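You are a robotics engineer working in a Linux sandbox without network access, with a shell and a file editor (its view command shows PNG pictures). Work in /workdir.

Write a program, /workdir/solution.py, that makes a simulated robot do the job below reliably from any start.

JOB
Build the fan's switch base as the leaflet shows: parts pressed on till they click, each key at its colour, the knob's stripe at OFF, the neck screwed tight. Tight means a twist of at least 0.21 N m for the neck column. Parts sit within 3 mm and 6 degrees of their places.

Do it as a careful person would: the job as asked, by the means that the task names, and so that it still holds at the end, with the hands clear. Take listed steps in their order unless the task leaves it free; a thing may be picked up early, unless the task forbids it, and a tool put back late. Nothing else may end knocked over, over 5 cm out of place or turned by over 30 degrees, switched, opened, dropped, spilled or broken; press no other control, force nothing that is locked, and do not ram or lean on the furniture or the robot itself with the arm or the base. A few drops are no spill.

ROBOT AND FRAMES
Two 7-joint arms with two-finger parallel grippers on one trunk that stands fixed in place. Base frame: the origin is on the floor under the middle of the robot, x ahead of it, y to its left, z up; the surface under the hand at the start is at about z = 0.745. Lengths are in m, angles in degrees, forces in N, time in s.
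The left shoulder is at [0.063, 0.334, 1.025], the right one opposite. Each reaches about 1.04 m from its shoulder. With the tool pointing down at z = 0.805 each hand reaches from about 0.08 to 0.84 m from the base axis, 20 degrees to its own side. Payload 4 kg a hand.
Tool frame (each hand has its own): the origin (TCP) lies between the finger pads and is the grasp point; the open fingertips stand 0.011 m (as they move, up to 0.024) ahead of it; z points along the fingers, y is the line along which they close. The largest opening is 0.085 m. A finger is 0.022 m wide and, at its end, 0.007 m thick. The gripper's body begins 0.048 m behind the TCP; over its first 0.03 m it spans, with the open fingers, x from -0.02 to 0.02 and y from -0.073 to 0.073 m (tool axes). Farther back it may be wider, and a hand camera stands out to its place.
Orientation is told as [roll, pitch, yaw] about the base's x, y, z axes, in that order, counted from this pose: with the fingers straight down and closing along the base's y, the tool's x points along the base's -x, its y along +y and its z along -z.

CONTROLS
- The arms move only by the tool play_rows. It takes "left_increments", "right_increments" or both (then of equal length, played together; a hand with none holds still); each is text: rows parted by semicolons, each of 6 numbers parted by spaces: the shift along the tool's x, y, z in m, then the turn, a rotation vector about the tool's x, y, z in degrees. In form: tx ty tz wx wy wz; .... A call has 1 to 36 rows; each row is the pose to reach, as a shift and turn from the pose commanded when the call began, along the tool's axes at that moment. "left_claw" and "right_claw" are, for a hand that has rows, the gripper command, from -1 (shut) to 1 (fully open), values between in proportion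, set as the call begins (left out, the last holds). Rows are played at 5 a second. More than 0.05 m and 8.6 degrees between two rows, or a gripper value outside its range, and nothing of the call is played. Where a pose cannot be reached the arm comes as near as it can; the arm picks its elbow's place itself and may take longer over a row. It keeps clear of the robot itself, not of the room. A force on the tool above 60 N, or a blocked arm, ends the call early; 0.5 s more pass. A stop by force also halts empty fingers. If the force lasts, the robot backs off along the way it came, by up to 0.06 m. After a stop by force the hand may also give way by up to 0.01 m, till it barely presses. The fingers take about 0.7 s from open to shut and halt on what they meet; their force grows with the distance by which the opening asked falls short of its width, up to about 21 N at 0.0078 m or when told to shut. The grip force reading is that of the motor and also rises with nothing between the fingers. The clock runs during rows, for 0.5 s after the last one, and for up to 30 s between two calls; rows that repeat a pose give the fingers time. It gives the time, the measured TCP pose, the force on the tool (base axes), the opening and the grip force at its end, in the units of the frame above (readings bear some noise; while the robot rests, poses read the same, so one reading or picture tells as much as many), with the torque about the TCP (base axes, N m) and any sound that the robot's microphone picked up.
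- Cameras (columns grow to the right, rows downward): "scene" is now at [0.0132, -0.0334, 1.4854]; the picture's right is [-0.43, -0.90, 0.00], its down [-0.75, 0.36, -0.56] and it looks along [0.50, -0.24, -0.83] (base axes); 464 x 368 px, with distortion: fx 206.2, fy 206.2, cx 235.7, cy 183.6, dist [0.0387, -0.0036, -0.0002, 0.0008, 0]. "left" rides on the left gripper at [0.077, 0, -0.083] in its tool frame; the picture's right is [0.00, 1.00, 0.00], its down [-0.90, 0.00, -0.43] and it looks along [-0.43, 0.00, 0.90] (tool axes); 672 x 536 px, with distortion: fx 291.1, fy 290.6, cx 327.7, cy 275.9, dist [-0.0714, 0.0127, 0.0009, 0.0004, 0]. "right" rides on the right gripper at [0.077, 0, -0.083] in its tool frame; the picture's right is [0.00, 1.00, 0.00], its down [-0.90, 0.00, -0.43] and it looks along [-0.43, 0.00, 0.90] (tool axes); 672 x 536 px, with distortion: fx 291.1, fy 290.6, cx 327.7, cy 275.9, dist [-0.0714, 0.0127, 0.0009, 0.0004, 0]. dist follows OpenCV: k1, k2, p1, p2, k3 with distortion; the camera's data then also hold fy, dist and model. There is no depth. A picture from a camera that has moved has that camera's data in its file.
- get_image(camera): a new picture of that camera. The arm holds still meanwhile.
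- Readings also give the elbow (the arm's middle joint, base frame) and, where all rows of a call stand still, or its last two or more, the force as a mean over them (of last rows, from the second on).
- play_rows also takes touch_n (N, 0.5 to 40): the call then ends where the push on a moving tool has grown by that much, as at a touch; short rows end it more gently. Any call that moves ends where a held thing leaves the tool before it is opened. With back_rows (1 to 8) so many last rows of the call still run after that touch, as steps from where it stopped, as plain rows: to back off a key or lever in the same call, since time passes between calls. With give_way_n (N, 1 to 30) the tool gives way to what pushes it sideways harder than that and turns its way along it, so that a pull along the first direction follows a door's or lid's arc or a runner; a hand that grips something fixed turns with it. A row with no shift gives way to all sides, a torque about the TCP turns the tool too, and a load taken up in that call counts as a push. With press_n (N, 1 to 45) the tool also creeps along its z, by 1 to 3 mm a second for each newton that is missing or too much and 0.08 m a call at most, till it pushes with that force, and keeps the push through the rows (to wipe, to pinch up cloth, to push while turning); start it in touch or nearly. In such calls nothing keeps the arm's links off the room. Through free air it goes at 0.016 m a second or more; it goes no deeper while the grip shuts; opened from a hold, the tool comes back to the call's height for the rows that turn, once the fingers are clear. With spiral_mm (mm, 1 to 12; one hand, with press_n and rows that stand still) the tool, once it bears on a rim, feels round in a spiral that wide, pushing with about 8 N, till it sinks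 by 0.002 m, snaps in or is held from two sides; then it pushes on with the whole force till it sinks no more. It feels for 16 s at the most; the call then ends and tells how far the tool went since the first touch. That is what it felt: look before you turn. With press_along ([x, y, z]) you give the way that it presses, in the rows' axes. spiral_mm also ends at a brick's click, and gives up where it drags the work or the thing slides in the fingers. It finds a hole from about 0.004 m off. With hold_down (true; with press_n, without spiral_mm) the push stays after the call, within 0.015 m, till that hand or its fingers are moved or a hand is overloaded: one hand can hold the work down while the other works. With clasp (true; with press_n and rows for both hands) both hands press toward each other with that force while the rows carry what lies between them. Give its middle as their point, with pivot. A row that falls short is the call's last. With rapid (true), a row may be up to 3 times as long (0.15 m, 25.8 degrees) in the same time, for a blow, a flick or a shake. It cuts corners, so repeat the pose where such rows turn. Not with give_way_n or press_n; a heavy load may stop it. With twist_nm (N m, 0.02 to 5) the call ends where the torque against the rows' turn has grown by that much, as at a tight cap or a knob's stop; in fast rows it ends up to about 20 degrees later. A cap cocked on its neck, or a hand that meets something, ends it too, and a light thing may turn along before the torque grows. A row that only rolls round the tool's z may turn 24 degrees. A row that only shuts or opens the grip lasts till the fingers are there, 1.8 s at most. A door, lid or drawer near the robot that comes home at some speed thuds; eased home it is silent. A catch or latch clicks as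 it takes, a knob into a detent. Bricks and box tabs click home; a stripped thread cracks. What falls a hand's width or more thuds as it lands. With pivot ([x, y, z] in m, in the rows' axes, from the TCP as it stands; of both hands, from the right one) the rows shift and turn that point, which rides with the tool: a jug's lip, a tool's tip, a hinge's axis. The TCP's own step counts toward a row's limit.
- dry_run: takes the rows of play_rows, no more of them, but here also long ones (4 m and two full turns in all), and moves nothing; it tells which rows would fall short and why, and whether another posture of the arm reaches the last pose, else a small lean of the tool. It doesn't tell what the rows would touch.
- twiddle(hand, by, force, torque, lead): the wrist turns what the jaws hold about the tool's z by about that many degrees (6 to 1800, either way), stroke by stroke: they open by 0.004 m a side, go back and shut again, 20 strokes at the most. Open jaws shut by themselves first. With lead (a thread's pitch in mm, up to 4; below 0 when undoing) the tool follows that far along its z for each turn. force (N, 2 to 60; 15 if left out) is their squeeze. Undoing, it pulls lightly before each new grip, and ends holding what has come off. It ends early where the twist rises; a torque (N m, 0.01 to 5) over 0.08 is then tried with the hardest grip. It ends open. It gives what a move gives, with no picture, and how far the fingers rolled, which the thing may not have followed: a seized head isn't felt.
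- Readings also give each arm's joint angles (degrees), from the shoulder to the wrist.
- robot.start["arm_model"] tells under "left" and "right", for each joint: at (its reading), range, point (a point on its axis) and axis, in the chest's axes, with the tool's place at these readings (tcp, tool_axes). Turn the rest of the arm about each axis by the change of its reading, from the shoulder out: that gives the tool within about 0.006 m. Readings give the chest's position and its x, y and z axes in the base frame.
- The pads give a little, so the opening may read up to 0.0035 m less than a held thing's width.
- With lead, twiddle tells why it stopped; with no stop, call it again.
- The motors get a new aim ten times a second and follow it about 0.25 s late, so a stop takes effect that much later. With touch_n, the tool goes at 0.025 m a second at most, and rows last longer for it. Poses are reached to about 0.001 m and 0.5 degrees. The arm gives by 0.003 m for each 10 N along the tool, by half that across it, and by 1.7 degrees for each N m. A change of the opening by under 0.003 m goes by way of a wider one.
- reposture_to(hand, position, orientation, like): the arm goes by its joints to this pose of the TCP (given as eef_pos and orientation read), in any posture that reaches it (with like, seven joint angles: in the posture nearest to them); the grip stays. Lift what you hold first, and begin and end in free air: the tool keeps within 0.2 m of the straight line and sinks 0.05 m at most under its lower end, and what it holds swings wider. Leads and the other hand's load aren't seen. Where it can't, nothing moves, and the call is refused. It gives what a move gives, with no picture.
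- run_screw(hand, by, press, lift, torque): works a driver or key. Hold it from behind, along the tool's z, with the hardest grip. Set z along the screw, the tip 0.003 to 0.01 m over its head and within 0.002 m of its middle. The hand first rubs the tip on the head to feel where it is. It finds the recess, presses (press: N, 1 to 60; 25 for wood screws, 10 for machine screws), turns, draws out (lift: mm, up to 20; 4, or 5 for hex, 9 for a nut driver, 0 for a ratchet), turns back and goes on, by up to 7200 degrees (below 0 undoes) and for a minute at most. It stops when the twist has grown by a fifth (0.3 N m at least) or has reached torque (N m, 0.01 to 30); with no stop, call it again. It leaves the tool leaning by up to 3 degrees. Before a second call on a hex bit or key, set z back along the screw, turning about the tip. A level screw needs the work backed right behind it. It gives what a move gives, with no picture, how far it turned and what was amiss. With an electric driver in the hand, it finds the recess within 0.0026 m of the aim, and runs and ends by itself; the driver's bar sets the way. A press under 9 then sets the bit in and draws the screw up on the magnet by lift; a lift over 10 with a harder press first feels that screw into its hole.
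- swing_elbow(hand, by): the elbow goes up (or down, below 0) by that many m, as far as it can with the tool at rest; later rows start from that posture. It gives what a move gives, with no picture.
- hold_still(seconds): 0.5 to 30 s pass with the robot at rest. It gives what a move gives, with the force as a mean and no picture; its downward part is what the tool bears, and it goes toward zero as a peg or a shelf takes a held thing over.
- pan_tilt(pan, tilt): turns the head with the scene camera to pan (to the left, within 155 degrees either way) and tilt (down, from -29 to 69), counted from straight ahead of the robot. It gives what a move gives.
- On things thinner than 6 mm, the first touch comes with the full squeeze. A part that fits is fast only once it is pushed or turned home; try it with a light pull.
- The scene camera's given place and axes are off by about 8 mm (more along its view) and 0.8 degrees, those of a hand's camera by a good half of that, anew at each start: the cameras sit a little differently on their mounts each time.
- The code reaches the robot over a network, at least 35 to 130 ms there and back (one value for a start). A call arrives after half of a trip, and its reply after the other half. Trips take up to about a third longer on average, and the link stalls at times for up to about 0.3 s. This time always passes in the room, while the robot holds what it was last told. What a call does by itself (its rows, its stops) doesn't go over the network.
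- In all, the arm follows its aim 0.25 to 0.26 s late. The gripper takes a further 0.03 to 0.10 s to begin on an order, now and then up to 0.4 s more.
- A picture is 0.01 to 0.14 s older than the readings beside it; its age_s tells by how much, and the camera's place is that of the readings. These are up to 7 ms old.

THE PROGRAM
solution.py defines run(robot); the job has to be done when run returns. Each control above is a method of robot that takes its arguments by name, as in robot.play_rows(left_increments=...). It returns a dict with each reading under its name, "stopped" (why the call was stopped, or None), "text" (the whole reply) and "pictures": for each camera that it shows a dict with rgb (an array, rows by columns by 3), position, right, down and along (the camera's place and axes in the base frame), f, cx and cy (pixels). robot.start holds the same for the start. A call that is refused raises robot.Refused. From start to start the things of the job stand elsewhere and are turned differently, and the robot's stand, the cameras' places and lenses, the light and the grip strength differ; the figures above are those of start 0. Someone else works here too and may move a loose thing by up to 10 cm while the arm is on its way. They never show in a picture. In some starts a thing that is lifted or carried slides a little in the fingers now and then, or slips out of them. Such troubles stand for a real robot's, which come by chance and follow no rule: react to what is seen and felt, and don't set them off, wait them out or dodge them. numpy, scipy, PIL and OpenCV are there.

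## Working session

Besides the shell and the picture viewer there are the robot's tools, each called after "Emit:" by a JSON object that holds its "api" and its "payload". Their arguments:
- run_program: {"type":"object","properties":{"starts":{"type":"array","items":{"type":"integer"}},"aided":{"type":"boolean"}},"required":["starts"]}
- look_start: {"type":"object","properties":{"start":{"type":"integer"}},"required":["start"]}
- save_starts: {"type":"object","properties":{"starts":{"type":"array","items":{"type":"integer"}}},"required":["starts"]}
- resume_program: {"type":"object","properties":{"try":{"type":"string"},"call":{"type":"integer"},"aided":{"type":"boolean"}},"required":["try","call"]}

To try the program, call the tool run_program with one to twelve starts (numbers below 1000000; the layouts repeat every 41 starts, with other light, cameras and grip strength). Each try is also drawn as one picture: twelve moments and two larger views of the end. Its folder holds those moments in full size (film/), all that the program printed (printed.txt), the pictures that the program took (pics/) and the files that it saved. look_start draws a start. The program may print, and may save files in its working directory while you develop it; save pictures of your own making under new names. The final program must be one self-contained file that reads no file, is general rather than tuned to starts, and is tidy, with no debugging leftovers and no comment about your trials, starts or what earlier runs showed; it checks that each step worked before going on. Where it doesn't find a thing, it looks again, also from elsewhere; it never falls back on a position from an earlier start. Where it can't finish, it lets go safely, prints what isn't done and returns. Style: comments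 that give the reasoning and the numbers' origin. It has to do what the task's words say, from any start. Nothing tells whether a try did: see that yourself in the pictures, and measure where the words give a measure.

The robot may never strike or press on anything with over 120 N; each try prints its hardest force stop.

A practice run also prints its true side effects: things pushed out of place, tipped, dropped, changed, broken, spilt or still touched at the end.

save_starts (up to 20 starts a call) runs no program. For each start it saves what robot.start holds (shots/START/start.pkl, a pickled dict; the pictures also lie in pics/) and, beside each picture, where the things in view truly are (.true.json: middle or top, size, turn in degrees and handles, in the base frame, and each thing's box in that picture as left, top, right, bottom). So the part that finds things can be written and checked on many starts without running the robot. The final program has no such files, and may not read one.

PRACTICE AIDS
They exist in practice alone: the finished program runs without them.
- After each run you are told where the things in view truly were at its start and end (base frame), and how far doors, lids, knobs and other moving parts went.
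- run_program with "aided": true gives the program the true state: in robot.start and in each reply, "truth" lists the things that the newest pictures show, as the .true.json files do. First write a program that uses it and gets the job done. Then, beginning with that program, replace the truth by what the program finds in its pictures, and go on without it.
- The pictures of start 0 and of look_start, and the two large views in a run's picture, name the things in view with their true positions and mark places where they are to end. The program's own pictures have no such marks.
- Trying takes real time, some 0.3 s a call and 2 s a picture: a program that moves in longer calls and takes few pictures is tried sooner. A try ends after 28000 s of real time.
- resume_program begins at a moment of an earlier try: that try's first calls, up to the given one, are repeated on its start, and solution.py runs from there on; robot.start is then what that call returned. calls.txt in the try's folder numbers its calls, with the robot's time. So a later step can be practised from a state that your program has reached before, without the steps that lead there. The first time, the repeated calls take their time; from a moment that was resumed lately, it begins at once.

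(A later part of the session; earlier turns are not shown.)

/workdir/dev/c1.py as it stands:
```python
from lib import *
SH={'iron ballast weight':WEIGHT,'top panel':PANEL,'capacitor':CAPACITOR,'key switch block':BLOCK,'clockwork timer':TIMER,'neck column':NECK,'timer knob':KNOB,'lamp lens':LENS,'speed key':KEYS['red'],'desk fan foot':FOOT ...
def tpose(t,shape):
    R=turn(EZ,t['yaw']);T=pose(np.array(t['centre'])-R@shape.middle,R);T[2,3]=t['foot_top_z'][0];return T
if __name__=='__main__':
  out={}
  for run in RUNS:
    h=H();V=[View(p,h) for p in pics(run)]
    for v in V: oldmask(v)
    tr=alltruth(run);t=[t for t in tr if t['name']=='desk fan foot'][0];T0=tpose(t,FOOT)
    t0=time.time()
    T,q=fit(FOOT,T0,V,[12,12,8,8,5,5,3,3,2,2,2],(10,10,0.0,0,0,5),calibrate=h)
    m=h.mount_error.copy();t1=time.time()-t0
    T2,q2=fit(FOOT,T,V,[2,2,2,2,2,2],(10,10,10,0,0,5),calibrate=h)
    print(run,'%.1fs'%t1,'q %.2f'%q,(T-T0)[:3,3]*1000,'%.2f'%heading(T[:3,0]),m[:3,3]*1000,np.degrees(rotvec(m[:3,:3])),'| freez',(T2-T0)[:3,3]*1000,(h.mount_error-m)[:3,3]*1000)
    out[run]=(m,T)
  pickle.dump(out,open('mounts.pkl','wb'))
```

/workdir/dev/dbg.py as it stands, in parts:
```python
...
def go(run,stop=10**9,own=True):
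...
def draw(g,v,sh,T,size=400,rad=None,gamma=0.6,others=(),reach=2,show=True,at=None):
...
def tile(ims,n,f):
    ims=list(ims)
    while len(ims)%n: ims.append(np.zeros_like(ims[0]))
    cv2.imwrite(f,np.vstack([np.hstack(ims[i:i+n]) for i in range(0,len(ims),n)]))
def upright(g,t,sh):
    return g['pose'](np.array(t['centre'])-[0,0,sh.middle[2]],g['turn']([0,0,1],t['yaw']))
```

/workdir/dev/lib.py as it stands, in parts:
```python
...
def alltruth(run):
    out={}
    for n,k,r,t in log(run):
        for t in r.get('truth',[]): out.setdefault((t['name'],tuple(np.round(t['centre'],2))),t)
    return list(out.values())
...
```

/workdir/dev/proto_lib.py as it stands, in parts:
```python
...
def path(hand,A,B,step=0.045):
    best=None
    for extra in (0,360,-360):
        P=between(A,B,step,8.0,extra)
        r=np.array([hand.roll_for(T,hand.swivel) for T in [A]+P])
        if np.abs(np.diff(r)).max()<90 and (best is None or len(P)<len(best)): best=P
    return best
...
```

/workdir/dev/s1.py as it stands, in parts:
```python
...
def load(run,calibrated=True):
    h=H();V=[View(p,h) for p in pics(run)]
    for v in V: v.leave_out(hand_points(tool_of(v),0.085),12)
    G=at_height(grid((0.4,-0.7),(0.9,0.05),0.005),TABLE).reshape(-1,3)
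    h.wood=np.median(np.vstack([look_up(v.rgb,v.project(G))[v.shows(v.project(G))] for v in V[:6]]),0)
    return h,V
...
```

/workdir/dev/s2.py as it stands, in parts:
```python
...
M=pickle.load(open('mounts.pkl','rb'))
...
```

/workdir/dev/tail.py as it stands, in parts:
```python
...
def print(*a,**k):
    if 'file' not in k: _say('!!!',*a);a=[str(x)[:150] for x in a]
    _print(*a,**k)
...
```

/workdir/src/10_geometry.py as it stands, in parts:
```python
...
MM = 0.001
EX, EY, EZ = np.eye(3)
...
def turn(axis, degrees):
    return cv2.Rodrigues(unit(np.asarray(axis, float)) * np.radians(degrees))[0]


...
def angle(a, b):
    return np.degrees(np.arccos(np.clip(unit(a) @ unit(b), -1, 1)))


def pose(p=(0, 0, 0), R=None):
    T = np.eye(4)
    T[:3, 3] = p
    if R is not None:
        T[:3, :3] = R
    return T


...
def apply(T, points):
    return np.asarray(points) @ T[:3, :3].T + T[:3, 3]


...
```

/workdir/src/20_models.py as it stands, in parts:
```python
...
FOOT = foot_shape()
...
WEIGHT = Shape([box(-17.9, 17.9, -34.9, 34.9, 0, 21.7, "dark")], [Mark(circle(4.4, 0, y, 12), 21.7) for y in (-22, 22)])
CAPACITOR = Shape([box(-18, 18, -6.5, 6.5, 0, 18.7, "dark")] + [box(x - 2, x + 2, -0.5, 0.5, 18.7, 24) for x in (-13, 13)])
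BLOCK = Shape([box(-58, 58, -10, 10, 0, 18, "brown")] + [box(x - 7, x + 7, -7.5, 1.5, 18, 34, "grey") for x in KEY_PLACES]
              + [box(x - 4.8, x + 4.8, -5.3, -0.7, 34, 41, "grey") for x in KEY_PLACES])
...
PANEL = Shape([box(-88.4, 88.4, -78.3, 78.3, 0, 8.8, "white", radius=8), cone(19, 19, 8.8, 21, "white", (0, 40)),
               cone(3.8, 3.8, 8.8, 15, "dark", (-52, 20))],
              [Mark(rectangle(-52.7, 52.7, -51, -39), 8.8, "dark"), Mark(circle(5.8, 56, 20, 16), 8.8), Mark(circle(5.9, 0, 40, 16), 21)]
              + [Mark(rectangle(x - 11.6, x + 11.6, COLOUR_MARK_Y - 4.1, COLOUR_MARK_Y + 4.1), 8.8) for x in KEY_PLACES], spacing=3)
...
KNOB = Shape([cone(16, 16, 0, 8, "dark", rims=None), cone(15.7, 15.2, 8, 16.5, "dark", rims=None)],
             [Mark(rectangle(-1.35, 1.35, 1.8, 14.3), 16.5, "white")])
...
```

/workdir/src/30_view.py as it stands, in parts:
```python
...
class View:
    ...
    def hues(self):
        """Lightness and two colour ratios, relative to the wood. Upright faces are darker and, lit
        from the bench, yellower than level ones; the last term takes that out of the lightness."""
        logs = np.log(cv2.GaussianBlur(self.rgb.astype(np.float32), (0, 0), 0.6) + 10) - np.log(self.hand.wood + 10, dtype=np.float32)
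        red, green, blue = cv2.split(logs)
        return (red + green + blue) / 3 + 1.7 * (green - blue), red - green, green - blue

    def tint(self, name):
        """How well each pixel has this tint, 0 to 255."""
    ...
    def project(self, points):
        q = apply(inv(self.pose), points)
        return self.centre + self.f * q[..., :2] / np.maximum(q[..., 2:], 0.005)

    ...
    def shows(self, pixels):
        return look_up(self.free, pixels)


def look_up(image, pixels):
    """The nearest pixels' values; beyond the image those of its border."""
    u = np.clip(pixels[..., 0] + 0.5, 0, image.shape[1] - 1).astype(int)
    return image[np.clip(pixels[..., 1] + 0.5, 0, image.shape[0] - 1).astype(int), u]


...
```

View /tmp/a.png

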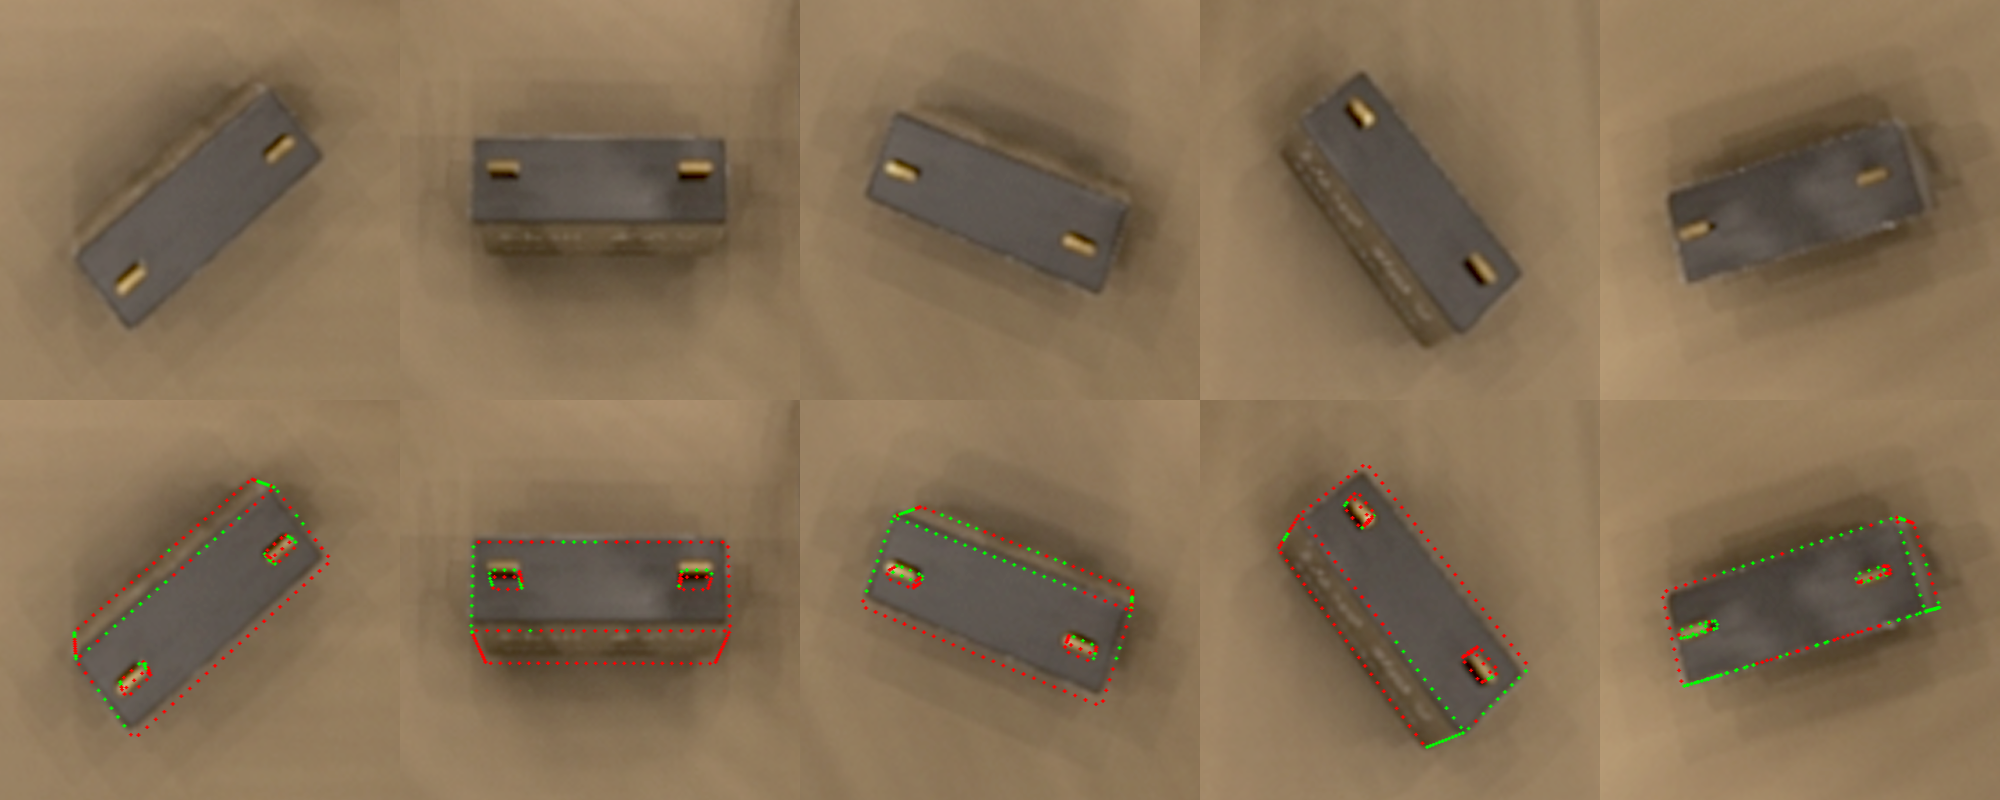

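```bash
cd /workdir; cat dev/truth.py | head -60; cat dev/s2.py
```

```text
import json,glob,pickle,numpy as np
def things(s):
    out={}
    for c in ('scene','right','left'):
        for t in json.load(open(f'/workdir/shots/{s}/pics/000_{c}.true.json'))['things']:
            out[(t['name'],tuple(t['centre']))]=t
    return list(out.values())
def start(s): return pickle.load(open(f'/workdir/shots/{s}/start.pkl','rb'))
import cv2
def project(pic,P):
    P=np.asarray(P,float).reshape(-1,3)-pic['position']
    x=P@pic['right'];y=P@pic['down'];z=P@pic['along'];x=x/z;y=y/z
    k1,k2,p1,p2,k3=pic['dist'];r=x*x+y*y;g=1+k1*r+k2*r*r+k3*r**3
    return np.c_[pic['cx']+pic['f']*(x*g+2*p1*x*y+p2*(r+2*x*x)),pic['cy']+pic['fy']*(y*g+p1*(r+2*y*y)+2*p2*x*y)]
def ortho(pic,x0,x1,y0,y1,z,res):
    xs=np.arange(x1,x0,-res);ys=np.arange(y1,y0,-res)
    X,Y=np.meshgrid(xs,ys,indexing='ij')
    uv=project(pic,np.c_[X.ravel(),Y.ravel(),np.full(X.size,z)]).reshape(X.shape+(2,)).astype(np.float32)
    return cv2.remap(pic['rgb'][...,::-1].copy(),uv[...,0],uv[...,1],cv2.INTER_CUBIC)
def log(run):
    out=[]
    with open(f'/workdir/runs/{run}/log.pkl','rb') as f:
        while True:
            try: out.append(pickle.load(f))
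            except EOFError: return out
def pics(run,cam='right'):
    return [r['pictures'][cam] for n,k,r,t in log(run) if n=='get_image' and cam in r['pictures']]
def crops(P,c,rad,size=300,maxd=0.2,n=8):
    out=[]
    for i,p in enumerate(P):
        d=(np.array(c)-p['position']);z=d@p['along']
        if z<0.05 or np.linalg.norm(d)>maxd: continue
        u=project(p,c)[0];r=rad*p['f']/z
        if not(r<u[0]<672-r and r<u[1]<345-r*0.5): continue
        k=size/(2*r);M=np.array([[-k,0,size/2+k*u[0]],[0,-k,size/2+k*u[1]]])
        a=cv2.warpAffine(p['rgb'][...,::-1].copy(),M,(size,size),flags=cv2.INTER_LANCZOS4)
        cv2.putText(a,str(i),(3,15),0,0.5,(0,0,255),1);out.append((np.linalg.norm(d),a))
    out.sort(key=lambda x:x[0]);out=[a for _,a in out[:n]]
    return out+[np.zeros((size,size,3),np.uint8)]*(n-len(out))
from s1 import *
M=pickle.load(open('mounts.pkl','rb'))
def make():
    ALL=[UPRIGHT]+ON_SIDES
    return [Thing('top panel',PANEL),Thing('key switch block',BLOCK,[UPRIGHT]+ON_SIDES[:2]),Thing('clockwork timer',TIMER,ALL),Thing('neck column',NECK,[UPRIGHT,ON_SIDES[0]],0),
      Thing('iron ballast weight',WEIGHT,[UPRIGHT,ON_SIDES[2]],180),Thing('timer knob',KNOB),Thing('capacitor',CAPACITOR,[UPRIGHT,ON_SIDES[0]],180),Thing('lamp lens',LENS,[UPRIGHT,ON_SIDES[0]],0)]+[Thing('speed key',s,[UPRIGHT,ON_SIDES[0],ON_SIDES[2]],180) for s in KEYS.values()]
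def report(th,tr):
    t=min((t for t in tr if t['name']==th.name),key=lambda t:np.linalg.norm(t['centre']-th.middle))
    e=(th.middle-t['centre'])*1000;tilt=angle(th.T[:3,2],EZ);p=th.period
    dy=(heading(th.T[:3,0])-t['yaw']+p/2)%p-p/2 if p and t['tilt']<60 else 0
    return np.linalg.norm(e)>4 or abs(tilt-t['tilt'])>10 or abs(dy)>10,f"{th.name.split()[-1]:9s} {th.tint:6s} e={e} tilt {tilt:.0f}/{t['tilt']} dyaw {dy:.0f}"
if __name__=='__main__':
  for run in sys.argv[1:] or RUNS:
    h,V=load(run);tr=alltruth(run);t0=time.time()
    foot=Thing('foot',FOOT);leaf=Thing('leaflet',LEAFLET);P=make();S=Scene([foot,leaf]+P)
    foot.T=M[run][1]
    h.mount_error=M[run][0];leaf.T=S.find_leaflet(foot,V);print(run,end=' ')
    S.board,q=fit(BOARD,shifted(foot.T,[0,0,-0.009]),V,[4,3,2],(10,10,0,0,0,3));print('board %.2f'%q,(S.board-foot.T)[:2,3]*1000)
    sc=[]
    for th in P:
        t0=time.time();T,s=S.search(th,V)
        if T is None: print('   NOT FOUND',th.name,th.tint);continue
        th.T=T;bad,txt=report(th,tr);sc.append('%.2f'%s)
        if bad or s<0.6: print('   ',txt,'%.2f'%s,'%.1fs'%(time.time()-t0))
    print('   ',*sc)
```

```bash
cd /workdir; cat dev/s1.py; cat > /tmp/b.py <<'EOF'
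import sys,os;sys.path.insert(0,'/workdir/dev');os.chdir('/workdir/dev')
from s2 import *
import collections
D=collections.defaultdict(list)
for run in RUNS:
    h,V=load(run);tr=alltruth(run);h.mount_error=M[run][0];out=[]
    for nm,sh,pts in (('capacitor',CAPACITOR,[(x,y,18.7) for x in range(-8,9,2) for y in (-3,0,3)]),('iron ballast weight',WEIGHT,[(x,y,21.7) for x in range(-12,13,4) for y in (-10,0,10)]),('timer knob',KNOB,[(x,y,16.5) for x in (-9,-6,6,9) for y in (-6,-3,0,3,6)]),
       ('desk fan foot',FOOT,[(x,y,10) for x in range(-70,-20,5) for y in (-20,-10,20,30,60)]),('key switch block',BLOCK,[(x,7,18) for x in range(-50,50,5)]),('top panel',PANEL,[(x,y,8.8) for x in range(-70,70,10) for y in (-20,-10,0)])):
        t=[t for t in tr if t['name']==nm and t['tilt']<3]
        if not t: continue
        t=t[0];T=pose([*t['centre'][:2],t['foot_top_z'][0]],turn(EZ,t['yaw']));P=apply(T,np.array(pts)*MM);vals=[]
        for v in V:
            px=v.project(P)
            if v.shows(px).all() and angle(v.pose[:3,3]-T[:3,3],EZ)<35:
                vals.append([np.median(look_up(x,px)) for x in v.hues])
        if vals: D[nm].append((run[9:],np.min(vals,0),np.max(vals,0),h.wood))
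for k,L in D.items():
    print(k)
    for r in L: print('  ',*r)
EOF
python /tmp/b.py
```

```text
from c1 import *
def load(run,calibrated=True):
    h=H();V=[View(p,h) for p in pics(run)]
    for v in V: v.leave_out(hand_points(tool_of(v),0.085),12)
    G=at_height(grid((0.4,-0.7),(0.9,0.05),0.005),TABLE).reshape(-1,3)
    h.wood=np.median(np.vstack([look_up(v.rgb,v.project(G))[v.shows(v.project(G))] for v in V[:6]]),0)
    return h,V
if __name__=='__main__':
  M=pickle.load(open('mounts.pkl','rb'))
  for run in RUNS:
    h,V=load(run);tr={t['name']:t for t in alltruth(run)};t0=time.time()
    foot=Thing('foot',FOOT_HULL,period=180);S=Scene([foot])
    S.board=None
    T,s=S.search(foot,V[:6]);t1=time.time()-t0
    Tt=tpose(tr['desk fan foot'],FOOT)
    T=pose(np.r_[T[:2,3],0.754],turn(EZ,heading(T[:3,0])))
    print(run,'%.1fs %.2f'%(t1,s),(T-Tt)[:3,3]*1000,'%.1f'%heading(T[:3,0]),end=' | ')
    T,q=fit(FOOT_HULL,T,V,[16,12,8,5,3,3],(20,20,0,0,0,10),tint='teal',calibrate=h)
    print('%.2f'%q,h.mount_error[:3,3]*1000,end=' | ')
    c=[fit(FOOT,T@pose(R=turn(EZ,a)),V[6:],[2],(1,1,0,0,0,1)) for a in (0,180)];print([round(x[1],2) for x in c],end=' ')
    T=max(c,key=lambda x:x[1])[0]
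    T,q=fit(FOOT,T,V,[2,2,1.5,1.5,1.5,1.5],(10,10,0.3,0,0,5),calibrate=h);m=h.mount_error
    print('%.2f'%q,(T-Tt)[:3,3]*1000,'%.2f'%heading(T[:3,0]),m[:3,3]*1000,np.degrees(rotvec(m[:3,:3])),'%.1fs'%(time.time()-t0))
    M[run]=(m,T)
  pickle.dump(M,open('mounts.pkl','wb'))
capacitor
   7 [-1.13 -0.12 -0.25] [-1.13 -0.12 -0.25] [158. 140. 105.]
   11 [-1.23 -0.11 -0.2 ] [-1.04 -0.11 -0.19] [179. 151. 111.]
   13 [-1.12 -0.13 -0.27] [-0.83 -0.12 -0.26] [147. 125.  92.]
   25 [-1.03 -0.11 -0.24] [-0.96 -0.09 -0.23] [173. 156. 116.]
   26 [-1.29 -0.11 -0.23] [-0.96 -0.11 -0.23] [160. 143. 101.]
   31 [-1.23 -0.13 -0.25] [-0.96 -0.12 -0.24] [160. 141.  97.]
iron ballast weight
   7 [-0.92 -0.15 -0.28] [-0.74 -0.15 -0.28] [158. 140. 105.]
   9 [-1.18 -0.15 -0.3 ] [-0.97 -0.15 -0.29] [183. 159. 115.]
   11 [-1.06 -0.13 -0.25] [-0.84 -0.12 -0.25] [179. 151. 111.]
   12 [-0.98 -0.15 -0.3 ] [-0.93 -0.15 -0.3 ] [162. 141. 102.]
   13 [-1.   -0.15 -0.29] [-1.   -0.15 -0.29] [147. 125.  92.]
   16 [-1.14 -0.14 -0.25] [-1.14 -0.14 -0.25] [173. 151. 112.]
   20 [-1.09 -0.15 -0.29] [-1.04 -0.15 -0.29] [138. 121.  88.]
   22 [-0.98 -0.15 -0.3 ] [-0.78 -0.14 -0.29] [132. 109.  73.]
   26 [-0.91 -0.13 -0.27] [-0.91 -0.13 -0.27] [160. 143. 101.]
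   30 [-0.97 -0.14 -0.3 ] [-0.7  -0.14 -0.29] [185. 149. 100.]
timer knob
   7 [-1.23 -0.13 -0.25] [-1.13 -0.13 -0.25] [158. 140. 105.]
   9 [-1.04 -0.14 -0.28] [-0.8  -0.13 -0.27] [183. 159. 115.]
   11 [-1.27 -0.11 -0.22] [-0.81 -0.11 -0.21] [179. 151. 111.]
   12 [-1.2  -0.14 -0.27] [-1.09 -0.14 -0.26] [162. 141. 102.]
   13 [-1.23 -0.14 -0.26] [-0.6  -0.13 -0.26] [147. 125.  92.]
   16 [-1.16 -0.13 -0.24] [-1.06 -0.12 -0.24] [173. 151. 112.]
   20 [-1.15 -0.14 -0.27] [-1.06 -0.13 -0.26] [138. 121.  88.]
   22 [-1.07 -0.13 -0.26] [-0.94 -0.13 -0.26] [132. 109.  73.]
   25 [-1.15 -0.12 -0.25] [-0.81 -0.11 -0.24] [173. 156. 116.]
   26 [-1.   -0.11 -0.25] [-1.   -0.11 -0.24] [160. 143. 101.]
   30 [-1.15 -0.13 -0.27] [-1.07 -0.12 -0.26] [185. 149. 100.]
   31 [-1.18 -0.13 -0.27] [-0.89 -0.12 -0.25] [160. 141.  97.]
desk fan foot
   7 [-0.74 -0.6  -0.23] [-0.58 -0.47 -0.21] [158. 140. 105.]
   9 [-0.62 -0.61 -0.24] [-0.43 -0.45 -0.23] [183. 159. 115.]
   11 [-0.56 -0.59 -0.19] [-0.35 -0.41 -0.18] [179. 151. 111.]
   12 [-0.73 -0.61 -0.24] [-0.52 -0.47 -0.23] [162. 141. 102.]
   13 [-0.64 -0.62 -0.24] [-0.48 -0.44 -0.22] [147. 125.  92.]
   16 [-0.74 -0.6  -0.21] [-0.52 -0.46 -0.2 ] [173. 151. 112.]
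   20 [-0.67 -0.62 -0.24] [-0.55 -0.46 -0.23] [138. 121.  88.]
   22 [-0.66 -0.6  -0.23] [-0.49 -0.45 -0.23] [132. 109.  73.]
   25 [-0.63 -0.57 -0.21] [-0.3  -0.37 -0.2 ] [173. 156. 116.]
   26 [-0.74 -0.58 -0.22] [-0.43 -0.43 -0.2 ] [160. 143. 101.]
   30 [-0.67 -0.62 -0.24] [-0.5  -0.47 -0.23] [185. 149. 100.]
   31 [-0.76 -0.62 -0.22] [-0.45 -0.42 -0.22] [160. 141.  97.]
key switch block
   7 [-0.83  0.11 -0.06] [-0.83  0.11 -0.06] [158. 140. 105.]
   9 [-0.7   0.11 -0.08] [-0.7   0.11 -0.08] [183. 159. 115.]
   11 [-0.35 -0.06 -0.15] [-0.35 -0.06 -0.15] [179. 151. 111.]
   12 [-0.74 -0.1  -0.2 ] [-0.63  0.16 -0.02] [162. 141. 102.]
   13 [-0.68  0.11 -0.07] [-0.68  0.11 -0.07] [147. 125.  92.]
   16 [-0.8   0.12 -0.06] [-0.65  0.18  0.02] [173. 151. 112.]
   22 [-0.66  0.08 -0.08] [-0.66  0.08 -0.08] [132. 109.  73.]
   26 [-0.56  0.13 -0.07] [-0.49  0.21  0.02] [160. 143. 101.]
   30 [-0.56 -0.1  -0.2 ] [-0.36  0.19 -0.03] [185. 149. 100.]
top panel
   7 [ 0.06 -0.09 -0.13] [ 0.06 -0.09 -0.13] [158. 140. 105.]
   9 [ 0.06 -0.11 -0.19] [ 0.13 -0.1  -0.16] [183. 159. 115.]
   11 [ 0.07 -0.08 -0.11] [ 0.07 -0.08 -0.11] [179. 151. 111.]
   12 [ 0.07 -0.11 -0.17] [ 0.13 -0.1  -0.16] [162. 141. 102.]
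   13 [ 0.08 -0.1  -0.15] [ 0.08 -0.1  -0.15] [147. 125.  92.]
   16 [ 0.15 -0.09 -0.13] [ 0.15 -0.09 -0.13] [173. 151. 112.]
   20 [ 0.23 -0.1  -0.17] [ 0.23 -0.1  -0.17] [138. 121.  88.]
   25 [ 0.13 -0.1  -0.19] [ 0.17 -0.08 -0.15] [173. 156. 116.]
   26 [ 0.04 -0.08 -0.14] [ 0.04 -0.08 -0.14] [160. 143. 101.]
   31 [ 0.11 -0.09 -0.16] [ 0.11 -0.09 -0.16] [160. 141.  97.]
```

```bash
cd /workdir; cat > /tmp/a.py <<'EOF'
import sys;sys.path.insert(0,'/workdir/dev')
from dbg import *
np.set_printoptions(precision=2,suppress=True)
ims=[]
for run,stop in (('019_start39',41),('019_start37',45),('019_start33',60)):
    g,job,loc,V=go(run,stop);print(run,job.hand.wood)
    for nm,sh,pts in (('capacitor',g['CAPACITOR'],[(x,y,18.7) for x in range(-8,9,2) for y in (-3,0,3)]),('iron ballast weight',g['WEIGHT'],[(x,y,21.7) for x in range(-12,13,4) for y in (-10,0,10)]),('top panel',g['PANEL'],[(x,y,8.8) for x in range(-70,70,10) for y in (-20,-10,0)])):
      vals=[]
      for v in V[1:]:
        t=[t for t in v.truth if t['name']==nm and t['tilt']<3]
        if not t: continue
        T=upright(g,t[0],sh);px=v.project(g['apply'](T,np.array(pts)*.001))
        if v.shows(px).all(): vals.append([np.median(g['look_up'](x,px)) for x in v.hues])
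      np.set_printoptions(precision=2,suppress=True)
      if vals: print(nm,np.min(vals,0),np.max(vals,0))
    ims+=[cv2.resize(V[i].rgb[...,::-1],None,fx=.7,fy=.7) for i in (2,4,5)]
tile(ims,3,'/tmp/a.png')
EOF
python /tmp/a.py
```

```text
capacitor: it is no longer where it was
stopped: End('end')
019_start39 [164. 128.  88.]
capacitor [-1.39 -0.12 -0.24] [-1.21 -0.03 -0.09]
iron ballast weight [-1.22 -0.15 -0.28] [-0.7  -0.13 -0.26]
top panel [ 0.07 -0.1  -0.14] [ 0.19 -0.09 -0.14]
capacitor: it is no longer where it was
stopped: End('end')
019_start37 [189. 161. 123.]
capacitor [-1.5  -0.12 -0.22] [-0.97 -0.11 -0.19]
iron ballast weight [-1.22 -0.14 -0.26] [-0.55 -0.13 -0.24]
top panel [ 0.1  -0.13 -0.14] [ 0.18 -0.09 -0.12]
weight: it slipped out of the fingers
capacitor: it is no longer where it was
capacitor: it is no longer where it was
stopped: End('end')
019_start33 [145. 123.  87.]
capacitor [-1.38 -0.18 -0.26] [-0.63 -0.12 -0.19]
iron ballast weight [-1.29 -0.16 -0.29] [-0.76 -0.15 -0.26]
top panel [ 0.13 -0.1  -0.14] [ 0.24 -0.1  -0.14]
```

View /tmp/a.png

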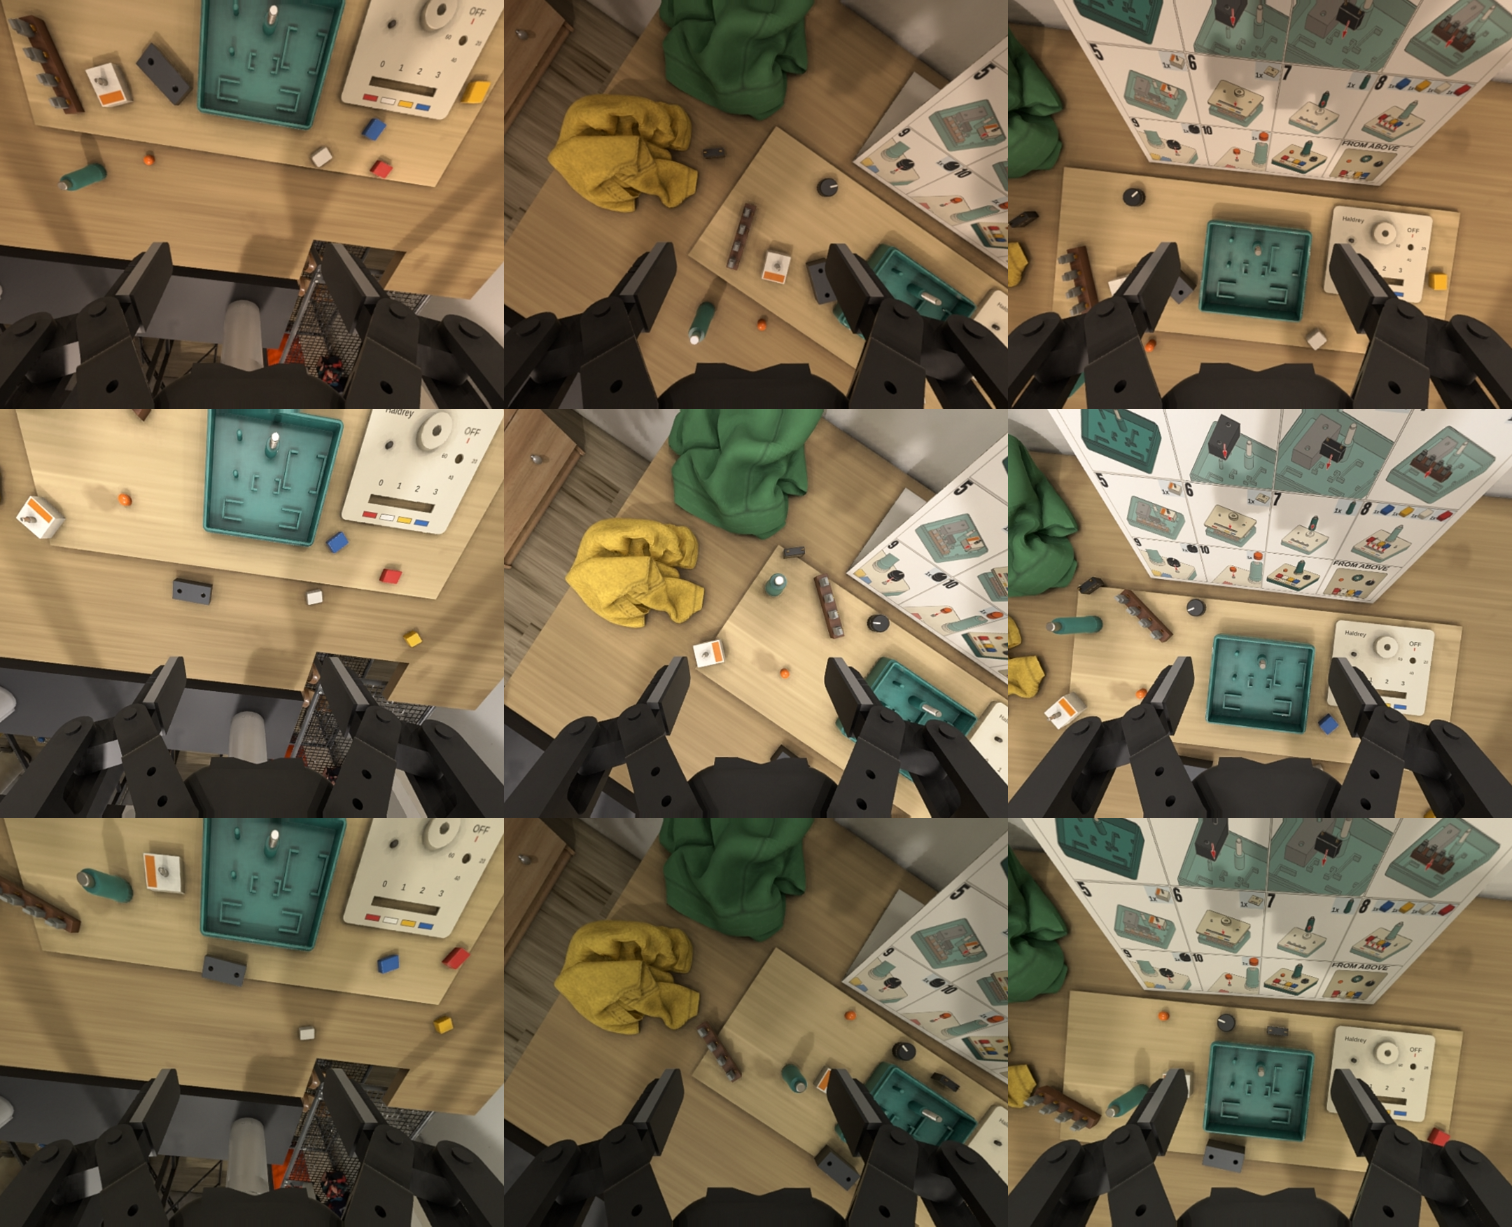

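```bash
cd /workdir; cat > /tmp/a.py <<'EOF'
import sys;sys.path.insert(0,'/workdir/dev')
from dbg import *
import copy
g,job,loc,V=go('019_start39',69)
sh=g['CAPACITOR'];R=[[],[],[]];cap=job.inside[1]
for i in (15,16,17,19,22):
    v=V[i];t=[t for t in v.truth if 'capac' in t['name']][0]
    T=upright(g,t,sh);R[0].append(draw(g,v,sh,T,300,0.06,1,show=False))
    w=copy.copy(v);w.rgb=np.dstack([v.tint('dark'),v.tint('wood'),v.tint('brown')]);R[1].append(draw(g,w,sh,T,300,0.06,1,show=False))
    w.rgb=np.dstack([np.clip(255+v.hues[0]*150,0,255)]*3).astype(np.uint8);R[2].append(draw(g,w,sh,T,300,0.06,1,show=False))
    px=v.project(g['apply'](T,np.array([(0,0,.0187),(0,.012,0),(0,.02,0),(0,.04,0),(0,-.012,0),(0,-.02,0),(0,-.04,0)])))
    np.set_printoptions(precision=2);print(np.array([g['look_up'](x,px) for x in v.hues]))
tile(sum(R,[]),5,'/tmp/a.png')
EOF
python /tmp/a.py
```

```text
capacitor: it is no longer where it was
capacitor: it is no longer where it was
capacitor: it is no longer where it was
stopped: End('end')
[[-1.31 -0.73 -0.47 -0.35 -0.69 -0.39 -0.15]
 [-0.13  0.    0.    0.02  0.01  0.03  0.03]
 [-0.24  0.01  0.04  0.05  0.02  0.03  0.05]]
[[-1.2  -0.83 -0.49 -0.35 -1.28 -0.61 -0.18]
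 [-0.12  0.03  0.02  0.02 -0.11  0.03  0.04]
 [-0.22  0.03  0.04  0.04 -0.22  0.04  0.03]]
[[-1.3  -0.86 -0.54 -0.45 -0.78 -0.52 -0.35]
 [-0.13  0.    0.02  0.02  0.01  0.03  0.04]
 [-0.23  0.03  0.05  0.04  0.01  0.03  0.05]]
[[-1.43 -1.32 -0.56 -0.34 -0.67 -0.41 -0.24]
 [-0.12 -0.09  0.01  0.03  0.02  0.04  0.03]
 [-0.24 -0.17  0.06  0.06  0.03  0.04  0.04]]
[[-1.56 -0.78 -0.41 -0.25 -0.91 -0.43 -0.29]
 [-0.1   0.05  0.05  0.04  0.05  0.05  0.05]
 [-0.2   0.09  0.07  0.07  0.1   0.07  0.07]]
```

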